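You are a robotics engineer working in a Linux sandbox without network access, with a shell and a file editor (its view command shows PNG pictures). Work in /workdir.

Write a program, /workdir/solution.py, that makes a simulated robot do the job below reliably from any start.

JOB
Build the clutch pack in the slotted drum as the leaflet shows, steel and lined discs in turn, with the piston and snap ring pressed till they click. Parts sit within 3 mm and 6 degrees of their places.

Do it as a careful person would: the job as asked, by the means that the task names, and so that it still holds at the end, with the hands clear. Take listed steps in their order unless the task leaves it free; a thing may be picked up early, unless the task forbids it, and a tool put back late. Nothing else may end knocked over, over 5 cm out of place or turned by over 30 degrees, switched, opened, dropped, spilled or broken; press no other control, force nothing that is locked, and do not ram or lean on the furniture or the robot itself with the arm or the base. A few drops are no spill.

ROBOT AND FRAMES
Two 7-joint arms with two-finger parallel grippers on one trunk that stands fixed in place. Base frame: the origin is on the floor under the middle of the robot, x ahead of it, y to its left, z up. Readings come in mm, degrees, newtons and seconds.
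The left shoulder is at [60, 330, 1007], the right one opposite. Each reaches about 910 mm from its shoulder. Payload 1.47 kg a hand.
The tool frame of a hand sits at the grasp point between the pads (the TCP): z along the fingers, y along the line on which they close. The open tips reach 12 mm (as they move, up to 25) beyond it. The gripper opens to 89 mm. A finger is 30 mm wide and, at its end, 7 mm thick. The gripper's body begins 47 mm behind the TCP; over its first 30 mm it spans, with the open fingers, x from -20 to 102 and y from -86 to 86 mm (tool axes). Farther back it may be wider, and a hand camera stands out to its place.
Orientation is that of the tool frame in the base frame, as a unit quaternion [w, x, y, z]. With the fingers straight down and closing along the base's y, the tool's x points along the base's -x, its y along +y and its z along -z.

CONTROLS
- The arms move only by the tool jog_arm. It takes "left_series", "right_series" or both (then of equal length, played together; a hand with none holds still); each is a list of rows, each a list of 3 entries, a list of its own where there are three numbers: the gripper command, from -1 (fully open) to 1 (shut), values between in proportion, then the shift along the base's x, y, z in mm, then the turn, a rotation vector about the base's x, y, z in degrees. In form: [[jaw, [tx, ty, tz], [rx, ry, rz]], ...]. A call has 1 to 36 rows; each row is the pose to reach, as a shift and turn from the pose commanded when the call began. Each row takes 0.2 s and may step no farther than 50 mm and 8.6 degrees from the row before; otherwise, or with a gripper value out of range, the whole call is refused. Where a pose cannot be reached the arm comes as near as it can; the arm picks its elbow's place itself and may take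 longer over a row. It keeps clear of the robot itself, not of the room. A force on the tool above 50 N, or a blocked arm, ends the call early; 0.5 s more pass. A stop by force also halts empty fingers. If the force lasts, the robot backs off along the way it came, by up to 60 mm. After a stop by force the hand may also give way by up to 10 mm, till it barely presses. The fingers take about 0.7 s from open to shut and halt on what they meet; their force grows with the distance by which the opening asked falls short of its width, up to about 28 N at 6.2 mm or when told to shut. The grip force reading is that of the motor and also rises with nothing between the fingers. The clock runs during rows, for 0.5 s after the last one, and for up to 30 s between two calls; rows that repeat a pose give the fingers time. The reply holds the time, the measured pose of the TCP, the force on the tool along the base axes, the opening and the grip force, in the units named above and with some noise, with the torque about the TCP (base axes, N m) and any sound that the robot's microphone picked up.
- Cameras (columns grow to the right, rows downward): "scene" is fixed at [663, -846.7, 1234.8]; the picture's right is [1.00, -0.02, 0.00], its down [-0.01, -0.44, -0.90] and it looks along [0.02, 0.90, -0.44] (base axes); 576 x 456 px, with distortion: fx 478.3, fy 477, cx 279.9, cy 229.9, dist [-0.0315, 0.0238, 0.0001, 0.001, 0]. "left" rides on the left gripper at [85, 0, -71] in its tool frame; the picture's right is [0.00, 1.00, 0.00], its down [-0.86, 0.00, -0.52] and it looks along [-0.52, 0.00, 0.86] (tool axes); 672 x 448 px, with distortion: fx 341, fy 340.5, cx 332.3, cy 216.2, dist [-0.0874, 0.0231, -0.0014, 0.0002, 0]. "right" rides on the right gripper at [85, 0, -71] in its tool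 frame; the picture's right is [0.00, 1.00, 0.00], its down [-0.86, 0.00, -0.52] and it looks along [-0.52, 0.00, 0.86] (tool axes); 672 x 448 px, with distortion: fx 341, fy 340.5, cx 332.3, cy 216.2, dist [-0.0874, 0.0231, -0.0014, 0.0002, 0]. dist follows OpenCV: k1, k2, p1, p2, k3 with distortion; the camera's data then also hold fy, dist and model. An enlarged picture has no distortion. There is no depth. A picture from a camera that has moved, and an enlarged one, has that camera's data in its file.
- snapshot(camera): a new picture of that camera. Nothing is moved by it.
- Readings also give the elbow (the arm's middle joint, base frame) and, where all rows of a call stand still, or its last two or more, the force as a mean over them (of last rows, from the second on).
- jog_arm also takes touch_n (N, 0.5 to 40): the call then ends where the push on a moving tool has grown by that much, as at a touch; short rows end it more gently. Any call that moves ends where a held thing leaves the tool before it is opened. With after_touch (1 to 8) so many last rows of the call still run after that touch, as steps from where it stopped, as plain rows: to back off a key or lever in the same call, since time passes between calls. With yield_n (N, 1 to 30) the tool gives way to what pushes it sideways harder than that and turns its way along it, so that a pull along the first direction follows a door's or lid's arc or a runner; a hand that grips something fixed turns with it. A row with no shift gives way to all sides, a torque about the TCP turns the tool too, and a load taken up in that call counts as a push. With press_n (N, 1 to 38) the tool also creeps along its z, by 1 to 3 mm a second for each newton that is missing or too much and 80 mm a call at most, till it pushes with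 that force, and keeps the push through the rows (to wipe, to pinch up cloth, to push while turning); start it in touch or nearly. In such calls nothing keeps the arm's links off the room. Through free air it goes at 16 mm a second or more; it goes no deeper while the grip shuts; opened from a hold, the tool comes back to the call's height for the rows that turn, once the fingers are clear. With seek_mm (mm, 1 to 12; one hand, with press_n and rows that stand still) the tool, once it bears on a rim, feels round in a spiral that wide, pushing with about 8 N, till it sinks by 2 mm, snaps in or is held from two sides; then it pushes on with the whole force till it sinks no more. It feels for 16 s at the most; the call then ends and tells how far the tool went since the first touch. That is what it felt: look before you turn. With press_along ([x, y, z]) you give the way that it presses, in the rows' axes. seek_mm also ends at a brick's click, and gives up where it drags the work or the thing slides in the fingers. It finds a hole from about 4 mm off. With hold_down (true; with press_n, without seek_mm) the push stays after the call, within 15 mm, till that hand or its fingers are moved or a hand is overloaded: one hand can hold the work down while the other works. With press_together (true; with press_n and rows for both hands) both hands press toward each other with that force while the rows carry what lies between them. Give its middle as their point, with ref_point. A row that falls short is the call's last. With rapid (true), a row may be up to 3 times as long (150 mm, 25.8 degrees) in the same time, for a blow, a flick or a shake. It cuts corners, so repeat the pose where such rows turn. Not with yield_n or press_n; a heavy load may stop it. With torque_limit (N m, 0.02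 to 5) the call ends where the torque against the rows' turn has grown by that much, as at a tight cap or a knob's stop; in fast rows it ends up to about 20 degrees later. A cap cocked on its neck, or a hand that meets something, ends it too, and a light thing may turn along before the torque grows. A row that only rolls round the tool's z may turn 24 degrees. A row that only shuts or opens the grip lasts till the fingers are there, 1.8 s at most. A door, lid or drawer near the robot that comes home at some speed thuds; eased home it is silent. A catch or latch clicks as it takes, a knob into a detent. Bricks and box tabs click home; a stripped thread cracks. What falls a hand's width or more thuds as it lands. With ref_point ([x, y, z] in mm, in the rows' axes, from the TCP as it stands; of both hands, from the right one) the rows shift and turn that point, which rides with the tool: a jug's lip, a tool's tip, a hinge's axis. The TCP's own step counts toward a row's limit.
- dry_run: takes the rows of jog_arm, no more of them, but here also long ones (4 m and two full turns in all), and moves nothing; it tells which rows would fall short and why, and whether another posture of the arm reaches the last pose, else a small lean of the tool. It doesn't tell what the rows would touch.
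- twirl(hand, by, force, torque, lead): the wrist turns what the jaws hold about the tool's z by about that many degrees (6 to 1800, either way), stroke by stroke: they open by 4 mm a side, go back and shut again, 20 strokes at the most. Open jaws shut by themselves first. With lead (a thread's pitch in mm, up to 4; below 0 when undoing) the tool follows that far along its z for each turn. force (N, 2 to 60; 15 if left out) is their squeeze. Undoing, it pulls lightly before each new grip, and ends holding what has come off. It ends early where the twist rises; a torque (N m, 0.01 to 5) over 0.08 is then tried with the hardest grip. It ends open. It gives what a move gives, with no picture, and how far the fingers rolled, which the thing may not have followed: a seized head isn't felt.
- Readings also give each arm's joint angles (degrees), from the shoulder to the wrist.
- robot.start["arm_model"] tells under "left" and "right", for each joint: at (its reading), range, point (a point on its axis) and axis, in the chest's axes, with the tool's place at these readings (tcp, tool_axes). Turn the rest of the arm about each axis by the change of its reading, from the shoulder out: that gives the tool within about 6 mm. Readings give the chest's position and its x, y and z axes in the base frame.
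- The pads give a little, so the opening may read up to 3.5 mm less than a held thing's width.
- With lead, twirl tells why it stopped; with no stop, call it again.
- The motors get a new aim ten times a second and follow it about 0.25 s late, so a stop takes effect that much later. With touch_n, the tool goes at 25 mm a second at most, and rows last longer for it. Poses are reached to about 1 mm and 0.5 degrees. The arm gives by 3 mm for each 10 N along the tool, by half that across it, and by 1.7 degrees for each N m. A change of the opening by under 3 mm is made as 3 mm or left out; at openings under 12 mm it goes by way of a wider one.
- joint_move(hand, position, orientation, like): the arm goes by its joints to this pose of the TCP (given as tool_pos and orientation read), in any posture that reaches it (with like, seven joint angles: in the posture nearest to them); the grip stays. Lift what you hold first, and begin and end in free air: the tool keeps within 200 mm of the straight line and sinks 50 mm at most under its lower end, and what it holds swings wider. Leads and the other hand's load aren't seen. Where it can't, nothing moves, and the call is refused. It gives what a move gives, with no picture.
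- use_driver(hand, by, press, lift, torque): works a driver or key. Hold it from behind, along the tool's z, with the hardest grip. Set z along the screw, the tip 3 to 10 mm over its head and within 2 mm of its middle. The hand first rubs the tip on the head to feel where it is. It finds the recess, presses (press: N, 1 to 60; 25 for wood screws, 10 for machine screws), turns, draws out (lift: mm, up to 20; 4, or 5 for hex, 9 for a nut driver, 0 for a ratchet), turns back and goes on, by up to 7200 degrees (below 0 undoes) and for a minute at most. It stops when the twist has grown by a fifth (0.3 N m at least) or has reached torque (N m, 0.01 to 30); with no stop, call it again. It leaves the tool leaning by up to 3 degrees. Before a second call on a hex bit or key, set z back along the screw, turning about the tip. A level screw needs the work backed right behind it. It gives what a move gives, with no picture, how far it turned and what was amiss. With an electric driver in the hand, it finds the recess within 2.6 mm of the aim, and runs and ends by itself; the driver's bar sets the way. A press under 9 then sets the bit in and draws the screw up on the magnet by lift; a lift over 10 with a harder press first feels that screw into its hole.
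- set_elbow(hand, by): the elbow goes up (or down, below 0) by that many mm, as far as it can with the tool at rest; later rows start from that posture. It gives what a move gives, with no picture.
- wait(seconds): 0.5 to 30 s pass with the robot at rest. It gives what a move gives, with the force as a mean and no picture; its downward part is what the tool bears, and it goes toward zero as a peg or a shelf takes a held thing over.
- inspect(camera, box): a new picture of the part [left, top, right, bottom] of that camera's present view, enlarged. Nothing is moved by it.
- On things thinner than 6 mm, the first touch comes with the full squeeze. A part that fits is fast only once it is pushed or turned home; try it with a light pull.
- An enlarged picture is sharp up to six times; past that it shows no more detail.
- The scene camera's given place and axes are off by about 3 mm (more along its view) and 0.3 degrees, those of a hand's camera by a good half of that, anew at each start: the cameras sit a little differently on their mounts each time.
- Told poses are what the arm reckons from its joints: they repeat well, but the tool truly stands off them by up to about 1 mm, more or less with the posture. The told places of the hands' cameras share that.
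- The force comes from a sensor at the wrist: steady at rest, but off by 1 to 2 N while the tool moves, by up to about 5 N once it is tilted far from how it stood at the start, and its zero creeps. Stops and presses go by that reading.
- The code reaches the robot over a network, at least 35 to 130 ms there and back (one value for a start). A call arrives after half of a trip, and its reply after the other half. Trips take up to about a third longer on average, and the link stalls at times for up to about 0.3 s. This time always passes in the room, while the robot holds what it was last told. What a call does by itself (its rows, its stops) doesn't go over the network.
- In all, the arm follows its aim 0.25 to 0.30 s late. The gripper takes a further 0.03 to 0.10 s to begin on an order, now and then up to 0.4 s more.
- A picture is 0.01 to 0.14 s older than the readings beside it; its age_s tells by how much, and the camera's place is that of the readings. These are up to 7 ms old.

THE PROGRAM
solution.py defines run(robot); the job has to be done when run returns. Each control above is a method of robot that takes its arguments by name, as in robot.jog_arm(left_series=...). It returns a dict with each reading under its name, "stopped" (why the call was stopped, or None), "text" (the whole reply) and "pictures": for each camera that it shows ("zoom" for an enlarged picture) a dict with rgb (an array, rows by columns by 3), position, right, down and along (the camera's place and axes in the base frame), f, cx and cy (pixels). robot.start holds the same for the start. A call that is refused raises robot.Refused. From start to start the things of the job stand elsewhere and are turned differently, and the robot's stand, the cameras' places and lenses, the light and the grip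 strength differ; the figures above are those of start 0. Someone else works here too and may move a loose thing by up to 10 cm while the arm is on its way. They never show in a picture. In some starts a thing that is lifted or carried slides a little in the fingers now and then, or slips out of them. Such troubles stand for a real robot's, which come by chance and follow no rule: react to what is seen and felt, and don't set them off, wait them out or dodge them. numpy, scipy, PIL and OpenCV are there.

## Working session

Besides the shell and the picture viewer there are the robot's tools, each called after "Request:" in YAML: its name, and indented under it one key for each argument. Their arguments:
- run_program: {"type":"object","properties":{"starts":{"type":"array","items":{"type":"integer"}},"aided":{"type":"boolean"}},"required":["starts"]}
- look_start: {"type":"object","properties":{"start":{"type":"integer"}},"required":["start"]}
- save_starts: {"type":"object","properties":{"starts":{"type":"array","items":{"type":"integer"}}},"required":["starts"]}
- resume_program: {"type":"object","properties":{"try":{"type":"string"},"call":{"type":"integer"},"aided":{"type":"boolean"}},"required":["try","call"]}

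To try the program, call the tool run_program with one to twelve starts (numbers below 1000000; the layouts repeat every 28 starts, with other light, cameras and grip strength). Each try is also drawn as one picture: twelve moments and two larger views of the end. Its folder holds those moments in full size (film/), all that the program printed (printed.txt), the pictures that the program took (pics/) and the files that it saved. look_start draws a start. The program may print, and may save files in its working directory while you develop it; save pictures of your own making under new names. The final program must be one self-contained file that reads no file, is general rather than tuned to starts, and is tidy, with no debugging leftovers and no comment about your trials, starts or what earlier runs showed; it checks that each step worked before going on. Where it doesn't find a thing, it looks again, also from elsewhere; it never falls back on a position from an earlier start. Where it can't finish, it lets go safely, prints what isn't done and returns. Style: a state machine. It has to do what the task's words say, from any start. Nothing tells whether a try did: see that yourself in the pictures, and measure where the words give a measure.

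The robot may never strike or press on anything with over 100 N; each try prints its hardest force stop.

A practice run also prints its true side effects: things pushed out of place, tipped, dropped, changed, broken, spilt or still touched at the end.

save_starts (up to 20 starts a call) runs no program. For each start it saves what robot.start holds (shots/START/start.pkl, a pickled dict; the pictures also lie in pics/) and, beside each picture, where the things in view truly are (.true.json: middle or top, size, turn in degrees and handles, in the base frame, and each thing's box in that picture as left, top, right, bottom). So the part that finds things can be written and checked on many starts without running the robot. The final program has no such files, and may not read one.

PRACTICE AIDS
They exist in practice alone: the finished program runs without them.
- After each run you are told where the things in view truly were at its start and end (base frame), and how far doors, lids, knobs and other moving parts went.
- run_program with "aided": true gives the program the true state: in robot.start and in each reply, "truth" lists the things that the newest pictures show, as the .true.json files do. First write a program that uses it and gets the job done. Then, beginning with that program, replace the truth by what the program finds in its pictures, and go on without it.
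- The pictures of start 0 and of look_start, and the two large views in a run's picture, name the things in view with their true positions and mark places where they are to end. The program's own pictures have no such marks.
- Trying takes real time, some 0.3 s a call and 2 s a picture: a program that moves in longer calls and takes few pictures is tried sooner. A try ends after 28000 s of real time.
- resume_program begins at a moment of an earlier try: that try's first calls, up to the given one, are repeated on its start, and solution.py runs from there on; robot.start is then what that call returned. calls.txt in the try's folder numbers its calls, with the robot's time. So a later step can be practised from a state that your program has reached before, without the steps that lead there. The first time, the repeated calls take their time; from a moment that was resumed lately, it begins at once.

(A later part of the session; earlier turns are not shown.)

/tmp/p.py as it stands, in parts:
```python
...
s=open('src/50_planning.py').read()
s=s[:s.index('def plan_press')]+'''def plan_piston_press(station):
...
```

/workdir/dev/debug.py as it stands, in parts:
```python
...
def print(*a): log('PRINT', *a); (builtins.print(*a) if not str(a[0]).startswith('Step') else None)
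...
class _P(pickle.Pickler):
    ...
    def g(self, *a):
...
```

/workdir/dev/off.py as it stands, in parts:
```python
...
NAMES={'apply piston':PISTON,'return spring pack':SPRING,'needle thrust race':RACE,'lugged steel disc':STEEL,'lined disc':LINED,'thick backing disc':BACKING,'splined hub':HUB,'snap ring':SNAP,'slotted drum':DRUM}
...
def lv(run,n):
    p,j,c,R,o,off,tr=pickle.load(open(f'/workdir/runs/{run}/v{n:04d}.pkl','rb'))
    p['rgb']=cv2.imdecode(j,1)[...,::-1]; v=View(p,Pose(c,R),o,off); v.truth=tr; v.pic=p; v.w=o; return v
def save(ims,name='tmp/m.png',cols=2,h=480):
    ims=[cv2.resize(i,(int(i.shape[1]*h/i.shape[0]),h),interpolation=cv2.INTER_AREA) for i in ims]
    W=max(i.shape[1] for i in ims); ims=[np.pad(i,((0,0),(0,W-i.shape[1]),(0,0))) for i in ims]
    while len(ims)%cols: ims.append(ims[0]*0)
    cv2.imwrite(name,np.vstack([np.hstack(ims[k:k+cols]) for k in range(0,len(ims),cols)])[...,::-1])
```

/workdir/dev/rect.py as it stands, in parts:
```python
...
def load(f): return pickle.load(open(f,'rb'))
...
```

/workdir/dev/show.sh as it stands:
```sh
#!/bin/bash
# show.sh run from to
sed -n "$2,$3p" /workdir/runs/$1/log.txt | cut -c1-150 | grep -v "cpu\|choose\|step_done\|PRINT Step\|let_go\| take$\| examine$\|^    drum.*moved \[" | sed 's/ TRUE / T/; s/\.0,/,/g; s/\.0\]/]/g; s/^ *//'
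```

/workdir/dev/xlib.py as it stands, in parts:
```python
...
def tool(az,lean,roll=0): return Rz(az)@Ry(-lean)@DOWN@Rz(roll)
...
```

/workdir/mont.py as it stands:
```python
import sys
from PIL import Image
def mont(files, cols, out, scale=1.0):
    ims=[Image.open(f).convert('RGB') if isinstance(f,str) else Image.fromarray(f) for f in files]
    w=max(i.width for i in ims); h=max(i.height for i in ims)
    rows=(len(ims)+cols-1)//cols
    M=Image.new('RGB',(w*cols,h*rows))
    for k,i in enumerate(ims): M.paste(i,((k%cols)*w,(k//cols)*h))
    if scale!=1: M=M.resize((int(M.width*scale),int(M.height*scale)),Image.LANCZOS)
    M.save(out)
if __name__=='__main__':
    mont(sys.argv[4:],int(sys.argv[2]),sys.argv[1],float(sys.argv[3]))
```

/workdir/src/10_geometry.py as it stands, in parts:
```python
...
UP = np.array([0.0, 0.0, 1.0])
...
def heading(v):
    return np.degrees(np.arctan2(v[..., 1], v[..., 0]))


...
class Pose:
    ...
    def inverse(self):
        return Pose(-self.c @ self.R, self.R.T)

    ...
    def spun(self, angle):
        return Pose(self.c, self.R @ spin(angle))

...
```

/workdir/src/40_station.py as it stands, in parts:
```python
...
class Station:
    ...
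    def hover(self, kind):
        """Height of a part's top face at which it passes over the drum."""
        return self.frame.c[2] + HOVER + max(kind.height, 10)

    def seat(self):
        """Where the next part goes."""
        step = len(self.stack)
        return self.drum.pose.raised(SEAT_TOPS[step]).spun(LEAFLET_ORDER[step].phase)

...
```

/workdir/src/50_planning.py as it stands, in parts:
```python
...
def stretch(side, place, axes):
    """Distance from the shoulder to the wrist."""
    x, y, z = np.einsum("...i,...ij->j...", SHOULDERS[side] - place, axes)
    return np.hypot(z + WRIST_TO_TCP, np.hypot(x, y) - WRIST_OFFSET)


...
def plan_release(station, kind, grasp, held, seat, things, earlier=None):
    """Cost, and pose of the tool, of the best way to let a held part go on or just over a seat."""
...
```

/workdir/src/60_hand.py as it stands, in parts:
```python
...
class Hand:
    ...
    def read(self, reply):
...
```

```bash
cd /workdir && for s in 0 4 5 6; do echo == $s; grep -E "held|HELD|lean [0-9]+ depth|drop " runs/035_start$s/log.txt | sed -E 's/TRUE.*err *\[[^]]*\]//; s/^ *//; s/ s0\.[0-9]+ tilt.*//; s/ to \[.*//; s/held //; s/ +/ /g' | awk '/lean/{printf "\n%s %s %s l%s d%s %s c%s",$1,$(NF-12),$(NF-9),$(NF-7),$(NF-5),$(NF-4),$(NF-2);next}{printf " |%s",$0}' | head -18 | cut -c1-190; done
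```

```text
== 0

piston t7.3 l l9 d12 w34 c2.7 |[-0.1 0.8 0.1] [0.1 0.2 0.2] |[-0.1 -0.3 0.1] [-0.1 -0.1 0.2] |drop 0.0 dir -30
spring t1.2 l l15 d10 w59 c6.5 |[-0.5 0.1 -0.5] [-0.8 0.6 0.2] |[-0.6 0.1 -0.2] [-0.5 0.5 0.2] |drop 14.0 dir -10
thrust t5.7 l l9 d7 w34 c5.5 |[-1.5 1.7 -1.5] [ 1.2 -5.7 -0.7] |[-0.4 1.5 -1.4] [ 1.9 -5.3 0. ] |drop 7.0 dir -24
steel t0.4 l l18 d5 w46 c2.7 |[-0.4 0.3 2.1] [-0.3 -0.3 -0.5] |[-1.1 -0.3 2.2] [-0. -0.4 -0.1] |drop 5.0 dir -30
lined t0.1 r l21 d8 w36 c2.6 |[-0.8 -0.3 0.1] [-0.2 0.5 0.1] |[-1.2 -0.5 0.2] [-0.1 0.9 -0.1] |drop 8.0 dir 15
steel t0.9 r l24 d6 w46 c3.5 |[ 1.3 -1.5 0.6] [-0.6 0.2 -0.2] |[ 1. -0.9 1.2] [-0.5 -0.2 -0.3] |drop 8.0 dir 50
lined t9.9 l l9 d4 w36 c4.4 |[-1.7 -0.7 1.9] [ 0.3 0. -0. ] |[-0.1 0.3 2. ] [0.5 0.1 0. ] |drop 4.0 dir -15
steel t0.6 l l6 d6 w41 c2.4 |[-0.4 0.5 0.5] [ 0.3 -0. -0.5] |[-0.7 0.1 0.5] [-0.1 -0.5 -0.4]
steel t0.7 l l6 d6 w41 c2.4 |[-0.3 -0.1 1.2] [ 0.1 -0.3 -0.3]
steel t0.6 l l6 d6 w41 c2.4 |[-0.7 -0.3 0.6] [-0.2 -0.4 -0.1] |[-0.4 -0.6 0.7] [ 0.2 -0.7 -0.2]
steel t0.5 l l6 d6 w41 c2.3 |[-0.3 0.3 1.6] [-0.2 0.1 -0.5] |[-0.7 -0.3 1.7] [ 0.1 -0.8 -0.1]
steel t0.5 l l6 d6 w41 c2.3 |[-0.2 0.3 1.5] [-0.8 0.3 -0.8] |[-0.3 0.1 1.7] [-0.7 -0.7 -0.4] |drop 10.0 dir -20
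lined t6.4 r l18 d5 w36 c6.1 |[ 0.8 -1.7 0.3] [-1.4 0.1 0.4] |[ 0.2 -1. 0.4] [-1.7 -0.2 0.3] |drop 3.0 dir 15
steel t0.5 l l9 d8 w40 c2.7 |[-0.3 0.2 2. ] [-0. 0.1 -0.2] |[-0.4 -0.4 2.3] [-0.3 -0.4 -0.1] |drop 12.0 dir -30
lined t0.4 r l21 d8 w36 c2.4 |[-1. -0.3 0.6] [-0.1 0. 0.1] |[-1. -0.4 0.4] [-0.2 0.4 0.2] |drop 6.0 dir 15
backin t0.9 l l9 d8 w40 c2.5 |[-0.6 1.4 1.6] [ 0. -0.9 -0.4] |[-0.9 -0.3 1.3] [ 0.2 -1.1 -0.5] |drop 8.0 dir -20
hub t10.7 r l21 d12 w38 c3.0 |[0.1 0. 1.4] [-0.4 -0.8 -0. ] |[ 1.2 -0.3 -1.9] [-0.3 -3.5 -0. ] |drop 0.0 dir 25
== 4

piston t0.8 l l21 d12 w34 c3.9 |[ 0.4 -0.2 -0.5] [-0.2 -0.2 -0. ] |[ 0.9 -0.2 -0.7] [-0. 0.4 -0. ] |drop 0.0 dir -30
spring t0.9 r l9 d9 w59 c6.1 |[-0.5 -0.1 -1.8] [-0.6 2.2 -0.2] |[-0.4 -0.3 -1.7] [-0.3 1.6 -0.2] |drop 14.0 dir 40
thrust t2.7 r l9 d7 w34 c5.6 |[ 0.2 -0.3 0.9] [ 0.6 -0.9 0.5] |[-0. -1.2 1.2] [ 1.6 -0.3 0.5] |drop 7.0 dir 25
steel t7.1 l l24 d5 w47 c3.2 |[-0.2 0.3 0.9] [0.2 0.2 0. ] |[-1. 0.5 1.1] [-0. 0.5 0.1] |drop 4.0 dir -20
lined t0.3 r l12 d5 w36 c2.2 |[-0.5 0.2 0.8] [-0.1 0.3 0. ] |[-0.7 -0.2 0.6] [-0.1 0.4 0. ] |drop 4.0 dir 15
steel t1.7 r l6 d6 w41 c2.7 |[-0.2 -0.5 1.1] [-1.8 -0.2 -0.4]
steel t0.5 r l9 d8 w40 c2.4 |[0.2 0.4 1.1] [ 1.4 1.1 -0.9] |[-0.2 0.7 1.4] [ 1.6 1.3 -0.8] |drop 10.0 dir 31
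lined t0.5 r l12 d5 w36 c2.0 |[-0.9 -0.1 1. ] [ 0.2 -0.2 0.4] |[-0.7 -0.3 1. ] [ 0. -0. 0.4] |drop 4.0 dir 15
steel t1.2 l l21 d5 w47 c3.7 |[ 0.2 -0.3 2.3] [-0.7 0.4 -0.2] |[-0.1 0.3 2.6] [-1. 0.5 0.3] |drop 10.0 dir -30
lined t0.3 r l12 d5 w36 c2.1 |[ 0.1 -0.3 1.3] [ 0.2 0.3 -0.6] |[ 0.6 -0.5 1.2] [ 0.1 0.4 -0.5] |drop 4.0 dir 16
steel t0.9 l l24 d6 w46 c3.2 |[-0.2 0. 1.9] [-0. 0.2 -0.1] |[0.6 0.1 1.6] [-0.1 0.1 0.2] |drop 8.0 dir -40
hub t2.1 r l0 d12 w38 c0.7 |[1. 0.7 0.5] [-0.4 -0.5 -0.9] |[ 1. 0.7 -0.1] [ 0.3 -0.3 -3.3] |drop 0.0 dir 34
lined t0.7 r l12 d5 w36 c2.0 |[ 0.3 -0.2 1.2] [-0.1 -0.4 -0.5] |[ 0. -0.3 1.2] [-0.2 -0.3 -0.6] |drop 4.0 dir 16
backin t0.3 l l24 d6 w46 c2.9 |[0.2 0.1 0.5] [ 0.4 0.4 -0. ] |[ 0.2 -0.2 0.8] [-0.1 -0.2 0.1] |drop 6.0 dir -30
hub t0.5 r l12 d12 w38 c2.3 |[-0.3 1. 1.7] [ 0.4 -0.1 -0.4] |[-0.4 0.7 1.6] [ 0.2 -0. -0.4] |drop 0.0 dir 36
snap t1.2 r l21 d7 w58 c3.9 |[ 0.1 -0.6 1.7] [-2.5 -0.4 -0.4] |[-0.2 -1. 1.9] [-2. -0.5 -0.3] |drop 12.0 dir -2
== 5

piston t0.5 l l15 d12 w34 c3.3 |[-0.6 0.1 -1.3] [0.6 0.6 0.2] |[-0.1 0.2 -1.1] [0. 0.6 0.2] |drop 0.0 dir -30
spring t1.6 l l15 d10 w59 c6.8 |[-1.5 0. -2.9] [ 1. 3.1 -0.1] |[-1.4 0. -2.5] [ 1. 2. -0.1] |drop 29.0 dir 0
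thrust t3.8 l l15 d6 w34 c6.5 |[0.5 0.1 1.3] [ 2.7 -3.9 1.3] |[0.1 0.5 1.7] [ 2.1 -3.6 1.1] |drop 8.0 dir -15
steel t5.4 l l24 d5 w47 c4.1 |[0.5 0. 2.1] [2.2 0.3 0.8] |[0. 0.4 2.5] [1.9 0.2 1.2] |drop 6.0 dir -21
lined t0.3 r l15 d6 w36 c2.3 |[-0.4 0.2 0.6] [-0.1 -0.1 -0.1] |[-0.3 0.3 0.6] [-0.2 0.2 -0. ] |drop 6.0 dir 15
steel t1.3 l l18 d5 w46 c3.3 |[-1.4 0.5 1.6] [-0.2 0.7 -0.4] |[-1.1 0.6 1.4] [-0.5 0.8 -0.1] |drop 8.0 dir -40
lined t0.3 r l15 d6 w36 c2.1 |[-0.4 0.3 1.2] [-0.2 -0.2 -0.1] |[-0.1 0.3 1.2] [-0.2 -0.1 -0.1] |drop 5.0 dir 15
steel t1.3 l l18 d5 w46 c3.2 |[-0.1 0.1 0.7] [-0.9 0.5 0. ] |[0.2 0. 0.2] [-0.7 0.3 0.1] |drop 6.0 dir -30
lined t0.3 r l15 d6 w36 c2.1 |[-0.5 0.4 0.8] [-0.1 -0.1 0. ] |[-0.5 -0. 0.6] [-0.2 0.1 0. ] |drop 5.0 dir 15
steel t1.0 l l18 d5 w46 c3.1 |[-0.3 0.3 1.1] [-0.6 0.4 0.1] |[ 0.5 -0.2 1. ] [-0.4 0. 0.3] |drop 7.0 dir -30
lined t9.5 r l12 d4 w36 c6.4 |[ 0.4 -0.1 1. ] [ 0.3 -0.1 -0.4] |[0.6 0.3 0.6] [ 0.1 0.1 -0.3] |drop 3.0 dir 15
backin t1.3 l l12 d9 w40 c2.5 |[-2.4 0.1 -8.5] [-3.7 21.8 -0.3] |NOT HELD 
hub t19.5 r l0 d12 w38 c0.9 |[ 0.9 -0.5 0.5] [-0.9 -0.4 0.8] |[ 1.4 -0.5 0.8] [-1. -0.5 0.7] |drop 0.0 dir -21
hub t0.8 r l0 d12 w38 c0.7 |[ 0.6 -0.1 -0.3] [-0.6 -0.1 -0.7] |[ 1. 0.5 -0.2] [-0.3 -0. 0.2] |drop 0.0 dir 30
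hub t0.5 r l0 d12 w38 c0.9 |[0.2 0.5 0.1] [ 0.2 -0.4 -0.4] |[-0.2 0.2 -0.1] [ 0.1 -0.5 -0.4] |drop 0.0 dir -10
hub t0.6 r l0 d12 w38 c0.7 |[ 0.6 0.1 -0.1] [-0.5 -0.4 -0.6] |[1.1 0.6 0.2] [-0.5 -0.3 0.3] |drop 0.0 dir 30
hub t0.6 r l0 d12 w38 c0.9 |[ 0.2 0.6 -0.3] [ 0.4 -0.1 -0.2] |[-0.1 0.2 -0.5] [ 0.3 -0.3 -0.2] |drop 0.0 dir 0
== 6

piston t11.5 l l21 d12 w34 c4.0 |[-0.3 0.1 -0.5] [-0.7 -0.9 0.1] |[0.3 0.2 0.2] [-0.4 -0.7 0.1] |drop 0.0 dir -30
spring t4.1 r l15 d10 w59 c6.7 |[-0.2 -0.4 -1.2] [ 3.2 1.4 -0.3] |[-0.1 -0.5 -0.9] [ 3.4 0.6 -0.3] |drop 33.0 dir 2
thrust t3.1 r l9 d7 w34 c5.8 |[-0.8 -1.4 -0.2] [ 0.4 -3.3 0.9] |[ 0.1 -1.7 0.9] [ 1.7 -2.6 1. ] |drop 7.0 dir 24
steel t7.6 l l24 d5 w47 c3.5 |[-0. 1.1 1.9] [ 0.2 -0.1 -0. ] |[-0.7 0.8 1.7] [0.1 0. 0.1] |drop 5.0 dir -10
lined t0.3 r l12 d5 w36 c2.0 |[-0.8 -0.1 0.9] [-0. 0.5 -0.4] |[-0.4 0.2 0.6] [ 0. 0.8 -0.3] |drop 5.0 dir 16
steel t1.7 r l6 d6 w41 c3.1 |[ 0.4 -0.4 2.5] [-1.4 -0.2 0.6]
steel t2.5 r l6 d6 w41 c3.2
steel t1.5 r l6 d6 w41 c3.1 |[ 0.4 -0.3 2.5] [ 1.8 -0.8 0.4]
steel t2.9 r l18 d5 w46 c3.3 |[-0.3 0.2 1.4] [-1.4 1.2 0.2] |[-0.5 -0.2 1.7] [-1.4 1.5 -0.1] |drop 8.0 dir 31
lined t0.3 r l12 d5 w36 c2.0 |[-0.8 -0. 0.9] [-0.1 0.4 -0.2] |[-1. -0.2 0.8] [-0.2 0.6 -0.2] |drop 4.0 dir 15
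steel t1.2 l l21 d5 w47 c3.3 |[-1. 0.1 1.7] [-1.5 -0.3 0.3] |[-1. 0.1 1.4] [-1.4 -0.5 0.4] |drop 8.0 dir -31
lined t0.2 r l12 d5 w36 c1.9 |[-1. -0. 1.2] [ 0.5 -0. 0.2] |[-1. 0.8 1.2] [0.5 0.1 0.1] |drop 4.0 dir 15
steel t1.8 l l21 d5 w47 c3.3 |[-0.1 -0.9 2.6] [-0.7 1.6 -0.1] |[-0.3 -0.3 2.1] [-0.5 1.6 0.2] |drop 8.0 dir -40
lined t0.4 r l15 d6 w36 c2.8 |[-0.3 -0.5 1. ] [ 0.1 -0. -0.1] |[-0.4 0.4 0.6] [-0.1 0.2 -0.1] |drop 5.0 dir 16
backin t0.8 l l24 d6 w46 c3.0 |[-0.3 -0.1 0.8] [-0.3 -0.6 0.3] |[-0.3 0.2 1. ] [-0.2 -0.9 0.4] |drop 6.0 dir -30
hub t0.5 r l12 d12 w38 c2.2 |[ 0.3 -0.5 0.6] [-0.4 -0.6 -0.1] |[-0. 0.3 0.6] [ 0.2 -0.6 -0.1] |drop 0.0 dir 35
snap t1.0 r l9 d8 w55 c3.0 |[ 0.6 -0. 1.4] [ 0.9 0.5 -1.2] |[0.6 0.2 1.8] [ 1.6 0.3 -0.8] |drop 12.0 dir 1
```

```bash
cd /workdir && python3 -c "
exec(open('dev/off.py').read())
fs=sorted(int(f[-8:-4]) for f in glob.glob('runs/035_start5/v*.pkl')); fs=[n for n in fs if 485<n<502]; print(fs)
save([np.uint8(255*(lv('035_start5',n).rgb/255)**0.6) for n in fs[:6]],cols=3,h=480)"; grep -h "real\|cpu [0-9][0-9]" runs/035*/log.txt | tr '\n' ' '
```

```text
[487, 489, 494, 496, 499, 501]
    cpu 44     cpu 19     cpu 26 real 1109 cpu 121     cpu 46     cpu 11     cpu 18     cpu 22     cpu 20     cpu 20     cpu 21     cpu 23     cpu 23     cpu 23 real 817 cpu 240     cpu 47     cpu 17     cpu 21     cpu 12 real 1088 cpu 134     cpu 43     cpu 11     cpu 15 real 1062 cpu 145     cpu 45     cpu 12     cpu 20     cpu 14 real 1023 cpu 127     cpu 41     cpu 20     cpu 42     cpu 21     cpu 20     cpu 22     cpu 23     cpu 23     cpu 24     cpu 22 real 886 cpu 270 
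```

View /workdir/tmp/m.png

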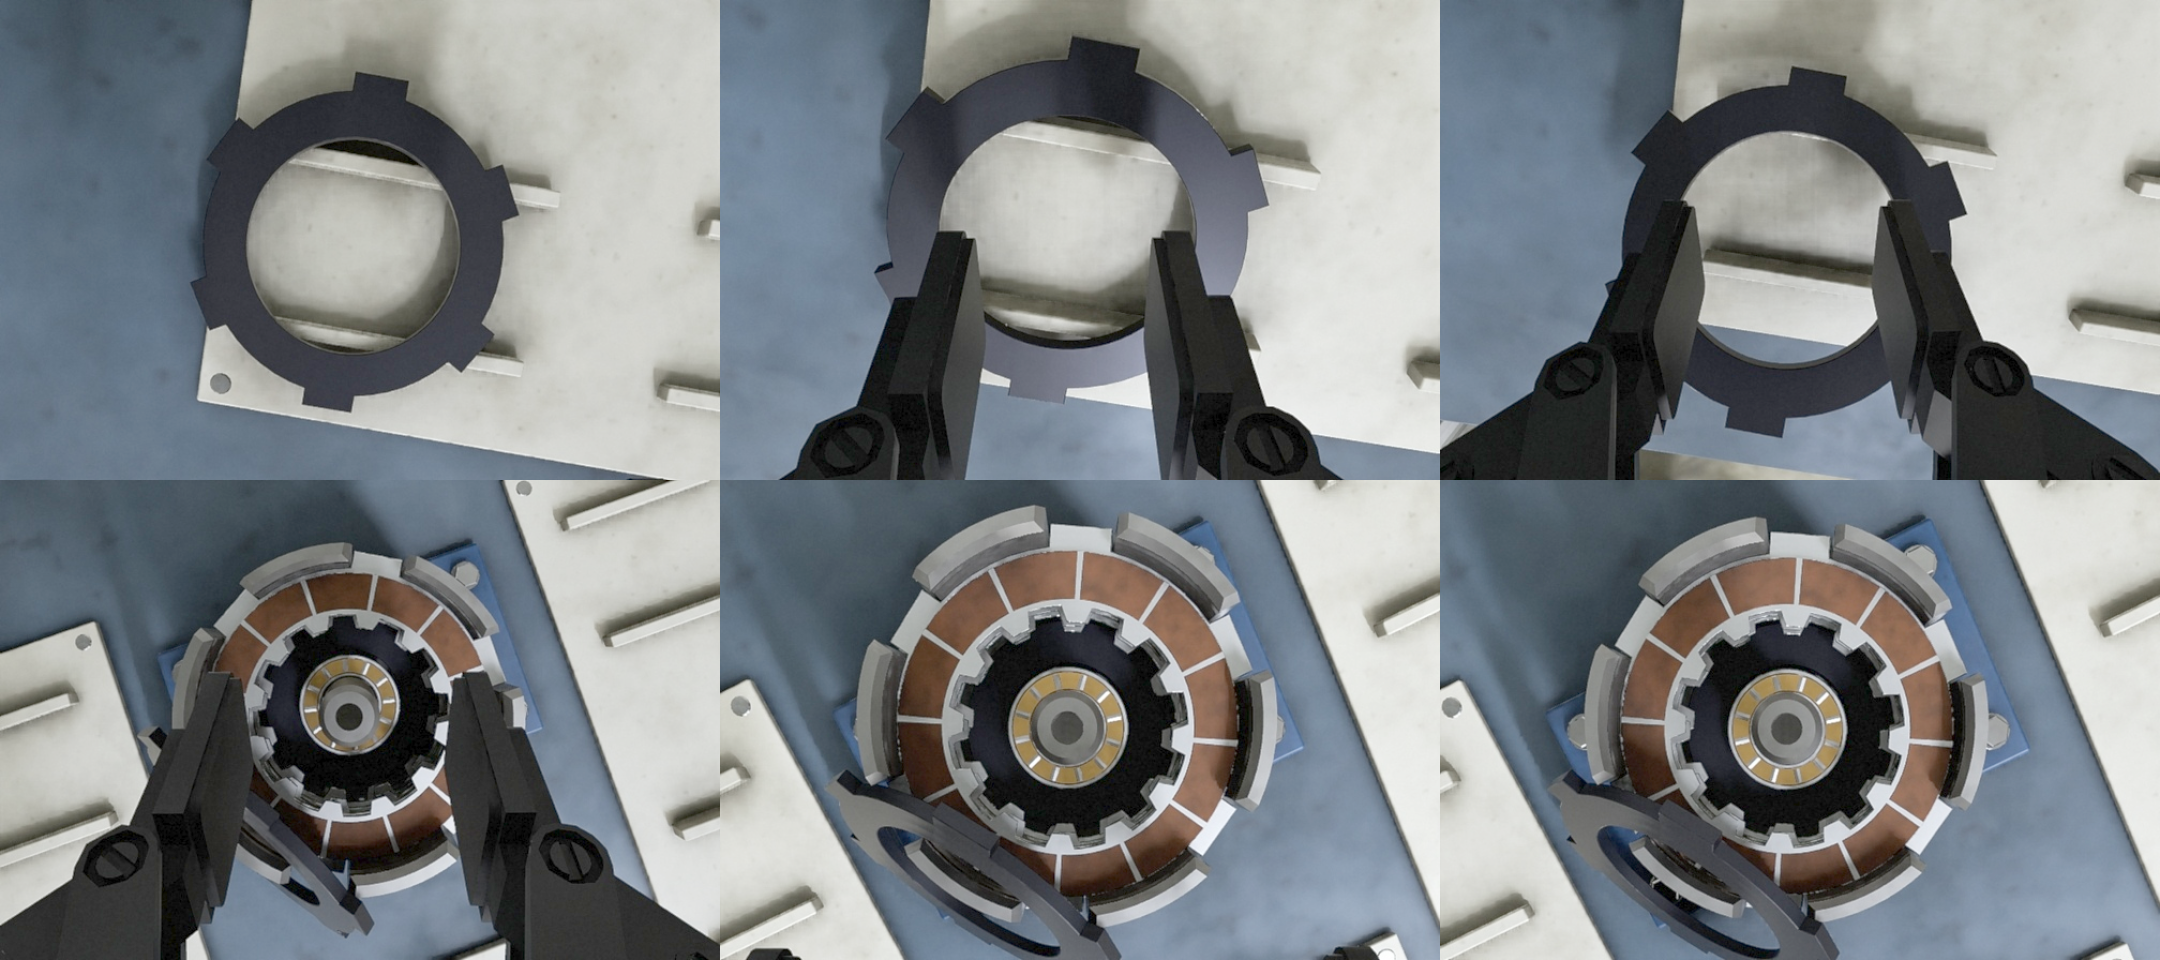

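```bash
cd /workdir && for s in 0 4 6; do echo == $s; grep -E "^#" runs/035_start$s/log.txt | awk '{printf "%s ", ($3=="step_done"?"|":substr($3,1,3) ($3=="survey"||$3=="mesh"||$3=="put_back"?"(" $1 ")":""))}'; echo; grep -c ASTRAY runs/035_start$s/log.txt; done; n=$(grep -n "^    hub \[" runs/035_start4/log.txt | tail -1 | cut -d: -f1);  bash dev/show.sh 035_start4 $n $((n+42)) | cut -c1-170; grep "^    drum" runs/035_start4/log.txt | awk '{print $5,$6}' | grep -o "y-[0-9.]*" | tr '\n' ' '
```

```text
== 0
pre sur(#6) cho exa tak car low let che pre | cho exa tak car low let che | cho exa tak car low let che | cho exa tak car low let che | cho exa tak car low let che | cho exa tak car low let che | cho exa tak car low let che | cho exa tak car put(#351) let cho exa tak car put(#364) let cho exa tak car put(#379) let cho exa tak car put(#395) let cho exa tak car low let che | cho exa tak car low let che | cho exa tak car low let che | cho exa tak car low let che | cho exa tak car low let che | cho exa tak car low mes(#586) let che | cho pla exa tak car low let cho exa tak car low let che pre | cho fin 
1
== 4
pre sur(#6) cho exa tak car low let che pre | cho exa tak car low let che | cho exa tak car low let che | cho exa tak car low let che | cho exa tak car low let che | cho exa tak car put(#287) let cho exa tak car low let che | cho exa tak car low let che | cho exa tak car low let che | cho exa tak car low let che | cho sur(#426) cho exa tak car low let che | cho sur(#474) cho pla exa tak car low let cho exa tak car low let che | cho exa tak car low let che | cho exa tak car low mes(#603) let che | cho exa tak car low let che pre | cho fin 
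1
== 6
pre sur(#6) cho exa tak car low let che pre | cho exa tak car low let che | cho exa tak car low let che | cho exa tak car low let che | cho exa tak car low let che | cho exa tak car put(#275) let cho exa sur(#284) cho exa tak car put(#313) let cho exa tak car low let che | cho exa tak car low let che | cho exa tak car low let che | cho exa tak car low let che | cho exa tak car low let che | cho exa tak car low let che | cho exa tak car low let che | cho exa tak car low mes(#581) let che | cho exa tak car low let che pre | cho fin 
2
hub [589.5 -12.4 793.6] t0.5 y-79.6 s0.49 T[589, -12, 778] t0 y-155 err [ 0.5 -0.3 -0.9] r lean 12 depth 12 w38 cost 2.3 dir 30
#572 r touch_n 592.2 -10.6 807.6 F -0.1 0.1 0.7 w 46.1 g 0.0 
#573 r 592.4 -10.8 807.9 F -0.4 -0.5 1.5 w 37.8 g 28.0 
held [-0.3  1.   1.7] [ 0.4 -0.1 -0.4] s0.71 tilt 0.8 yaw -79.8 T[588, -12, 806] t0 y-155 err [1.5 0.5 0.5]
joints None
#575 t=837 carry
held [-0.4  0.7  1.6] [ 0.2 -0.  -0.4] s0.74 tilt 0.2 yaw -74.5 T[742, -50, 855] t0 y-150 err [1.4 0.4 0.3]
drop 0.0 dir 36 to [747.  -48.5 842.8]
#577 t=841 lower
#579 r touch_n 747.1 -48.1 872.3 F -0.3 -0.1 -3.3 w 37.8 g 27.9 
#585 r 747.5 -48.5 868.1 F 0.7 0.2 -2.1 w 37.8 g 27.5 
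#586 r 747.5 -48.2 867.2 F 1.0 0.3 -3.4 w 37.8 g 28.1 
#587 r 747.4 -48.2 865.5 F 0.1 0.1 -3.6 w 37.8 g 27.4 
#596 r 748.0 -47.7 852.4 F -0.4 -0.5 -3.3 w 37.8 g 27.7 
#597 r 748.0 -47.8 852.1 F -1.5 -1.0 0.2 w 37.8 g 27.6 
#598 r 747.8 -48.0 852.0 F 1.9 0.9 1.2 w 37.8 g 29.0 
#599 r 748.0 -48.0 851.9 F -0.2 -0.4 3.7 w 37.8 g 28.7 
#603 t=864 mesh
#604 r press_n 747.5 -48.3 847.0 F 1.6 -0.8 3.6 w 37.8 g 27.8 
#605 r press_n 746.6 -49.1 844.5 F 3.1 -0.6 -0.3 w 37.1 g 27.3 
#606 r press_n 746.6 -48.8 843.6 F -2.0 -1.5 2.3 w 37.1 g 28.0 
#607 r 746.6 -48.7 843.8 F -0.2 0.0 0.9 w 42.9 g 0.0 
#607 ASTRAY True [-0.4 -0.2 -5.8] [ 0.  -0.1 -0.4] stretch 623 [12.1, 57.2, 18.2, 56, -14.5, 57.2, -8.1] [324.1, -257.1, 1124] []
#609 t=880 check
#610 r 747.1 -48.6 865.3 F -0.2 0.1 0.4 w 89.0 g 0.1 
seen hub [744.8 -49.8 829.7] t0.4 y-79.9 s0.76 [-0.2  0.1 -0.1] T[744, -50, 814] t0 y-155 err [ 0.7  0.3 -0.8]
snap r [ 611.3 -460.2  763.8] t1.2 y-89.2 s0.73 T[612, -459, 763] t0 y-89 err [-0.7 -1.2 -0.2] r lean 21 depth 7 w58 cost 3.9 dir 0
#619 r touch_n 610.5 -461.5 781.8 F -0.3 0.5 0.7 w 51.5 g 0.0 
#620 r 610.5 -461.5 781.7 F -0.4 0.5 0.6 w 65.3 g 0.0 
held [ 0.1 -0.6  1.7] [-2.5 -0.4 -0.4] s0.73 tilt 2.1 yaw -89.2 T[611, -461, 792] t1 y-89 err [-0.2 -0.   0.2]
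joints None
#622 t=897 carry
held [-0.2 -1.   1.9] [-2.  -0.5 -0.3] s0.86 tilt 0.6 yaw -90.4 T[744, -49, 845] t1 y-91 err [ 0.6 -1.2  0.7]
y-89.7 y-89.9 y-90.0 y-89.9 y-89.7 y-89.8 y-89.9 y-89.8 y-89.7 y-89.6 y-89.9 y-89.6 y-89.8 y-89.6 y-89.7 y-89.8 y-89.9 y-89.7 y-89.7 y-89.6 y-89.6 y-89.7 y-89.7 y-89.7 y-89.7 y-91.0 y-92.5 y-92.9 
```

```bash
cd /workdir && cat >> dev/off.py <<'EOF'

import io
def ls(run,call,name=None):
    S=pickle.load(open(f'/workdir/runs/{run}/states.pkl','rb'))
    data=[s for s in S if s[0]==call and name in (None,s[1])][0][2]
    class U(pickle.Unpickler):
        def persistent_load(s,p): return {'kind':lambda n:[k for k in NAMES.values() if k.name==n][0],'robot':lambda n:None,'cls':lambda n:globals()[n],'zeros':lambda n:np.zeros(n,np.uint8)}[p[0]](p[1])
    j=object.__new__(Job); j.__dict__.update(U(io.BytesIO(data)).load()); return j
EOF
python3 -c "
exec(open('dev/off.py').read())
for run,c in (('035_start0',351),('035_start4',287),('035_start6',275)):
    j=ls(run,c,'put_back'); k=j.thing.kind; g=j.grasp
    for held in (g.tool.inverse(),j.held):
        turns=np.arange(0,360,60)
        for a in turns:
            t=j.seat.spun(a)@held.inverse()
            if abs(heading(t.R[:,0]))<70: print(run,a,round(heading(t.R[:,0])),stretch(g.side,t.c,t.R).round(1),stretch(g.side,t.c+UP*(j.station.hover(k)-j.seat.c[2]),t.R).round(1),end=' | ')
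        print(plan_release(j.station,k,g,held,j.seat,j.others)[0])
"; sed -n '/^#27[5-9].*put_back/,/^#29/p' runs/035_start6/log.txt | cut -c1-170 | head -20
```

```text
035_start0 60 -20 639.3 644.5 | 035_start0 120 40 654.7 660.1 | 2.072364065830521
035_start0 60 -20 642.1 647.3 | 035_start0 120 40 657.1 662.5 | inf
035_start4 60 -30 649.5 655.2 | 035_start4 120 30 638.8 644.4 | 2.0653507516035696
035_start4 60 -29 644.1 649.6 | 035_start4 120 31 641.2 646.7 | inf
035_start6 60 -30 649.8 655.6 | 035_start6 120 30 639.2 644.8 | 2.1230445705454035
035_start6 60 -30 645.3 650.8 | 035_start6 120 30 640.1 645.6 | inf
#275 t=405 put_back
#277 t=412 let_go
   #278 r 617.1 100.5 782.9 F -0.6 -0.7 0.1 w 35.6 g 0.1 
#279 t=417 choose
#279 t=417 examine
    steel  [618.7 102.2 762.8] t2.5 y-109.2 s0.69 TRUE [619.0, 101.0, 763.0] t0 y-50 err [-0.2  1.2 -1.4] r lean 6 depth 6 w41 cost 3.2 dir 11
#284 t=426 survey
    stee[-123,277,-63]t1s0.73 snap[-126,-418,-62]t2s0.74 stee[-126,152,-64]t1s0.72 line[-132,-288,-62]t0s0.71 back[-117,423,-60]t1s0.70 stee[10,281,-64]t1s0.70 line[9,-28
    cpu 14
#302 t=452 choose
#302 t=452 examine
    steel  [619.1 102.3 762.6] t1.5 y10.5 s0.72 TRUE [619.0, 101.0, 763.0] t0 y-50 err [ 0.1  1.3 -1.6] r lean 6 depth 6 w41 cost 3.1 dir 1
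#308 t=479 take
   #311 r 617.5 102.2 781.1 F -0.8 -0.3 -0.7 w 48.7 g 0.1 
    held [ 0.4 -0.3  2.5] [ 1.8 -0.8  0.4] s0.72 tilt 0.4 yaw 11.3 TRUE [620.0, 102.0, 792.0] t0 y-49 err [ 0.4 -0.  -0.1]
    joints None
#313 t=485 carry
#313 t=485 put_back
#315 t=492 let_go
   #316 r 618.3 99.9 783.6 F -0.8 -0.4 0.0 w 36.1 g 0.1 
```

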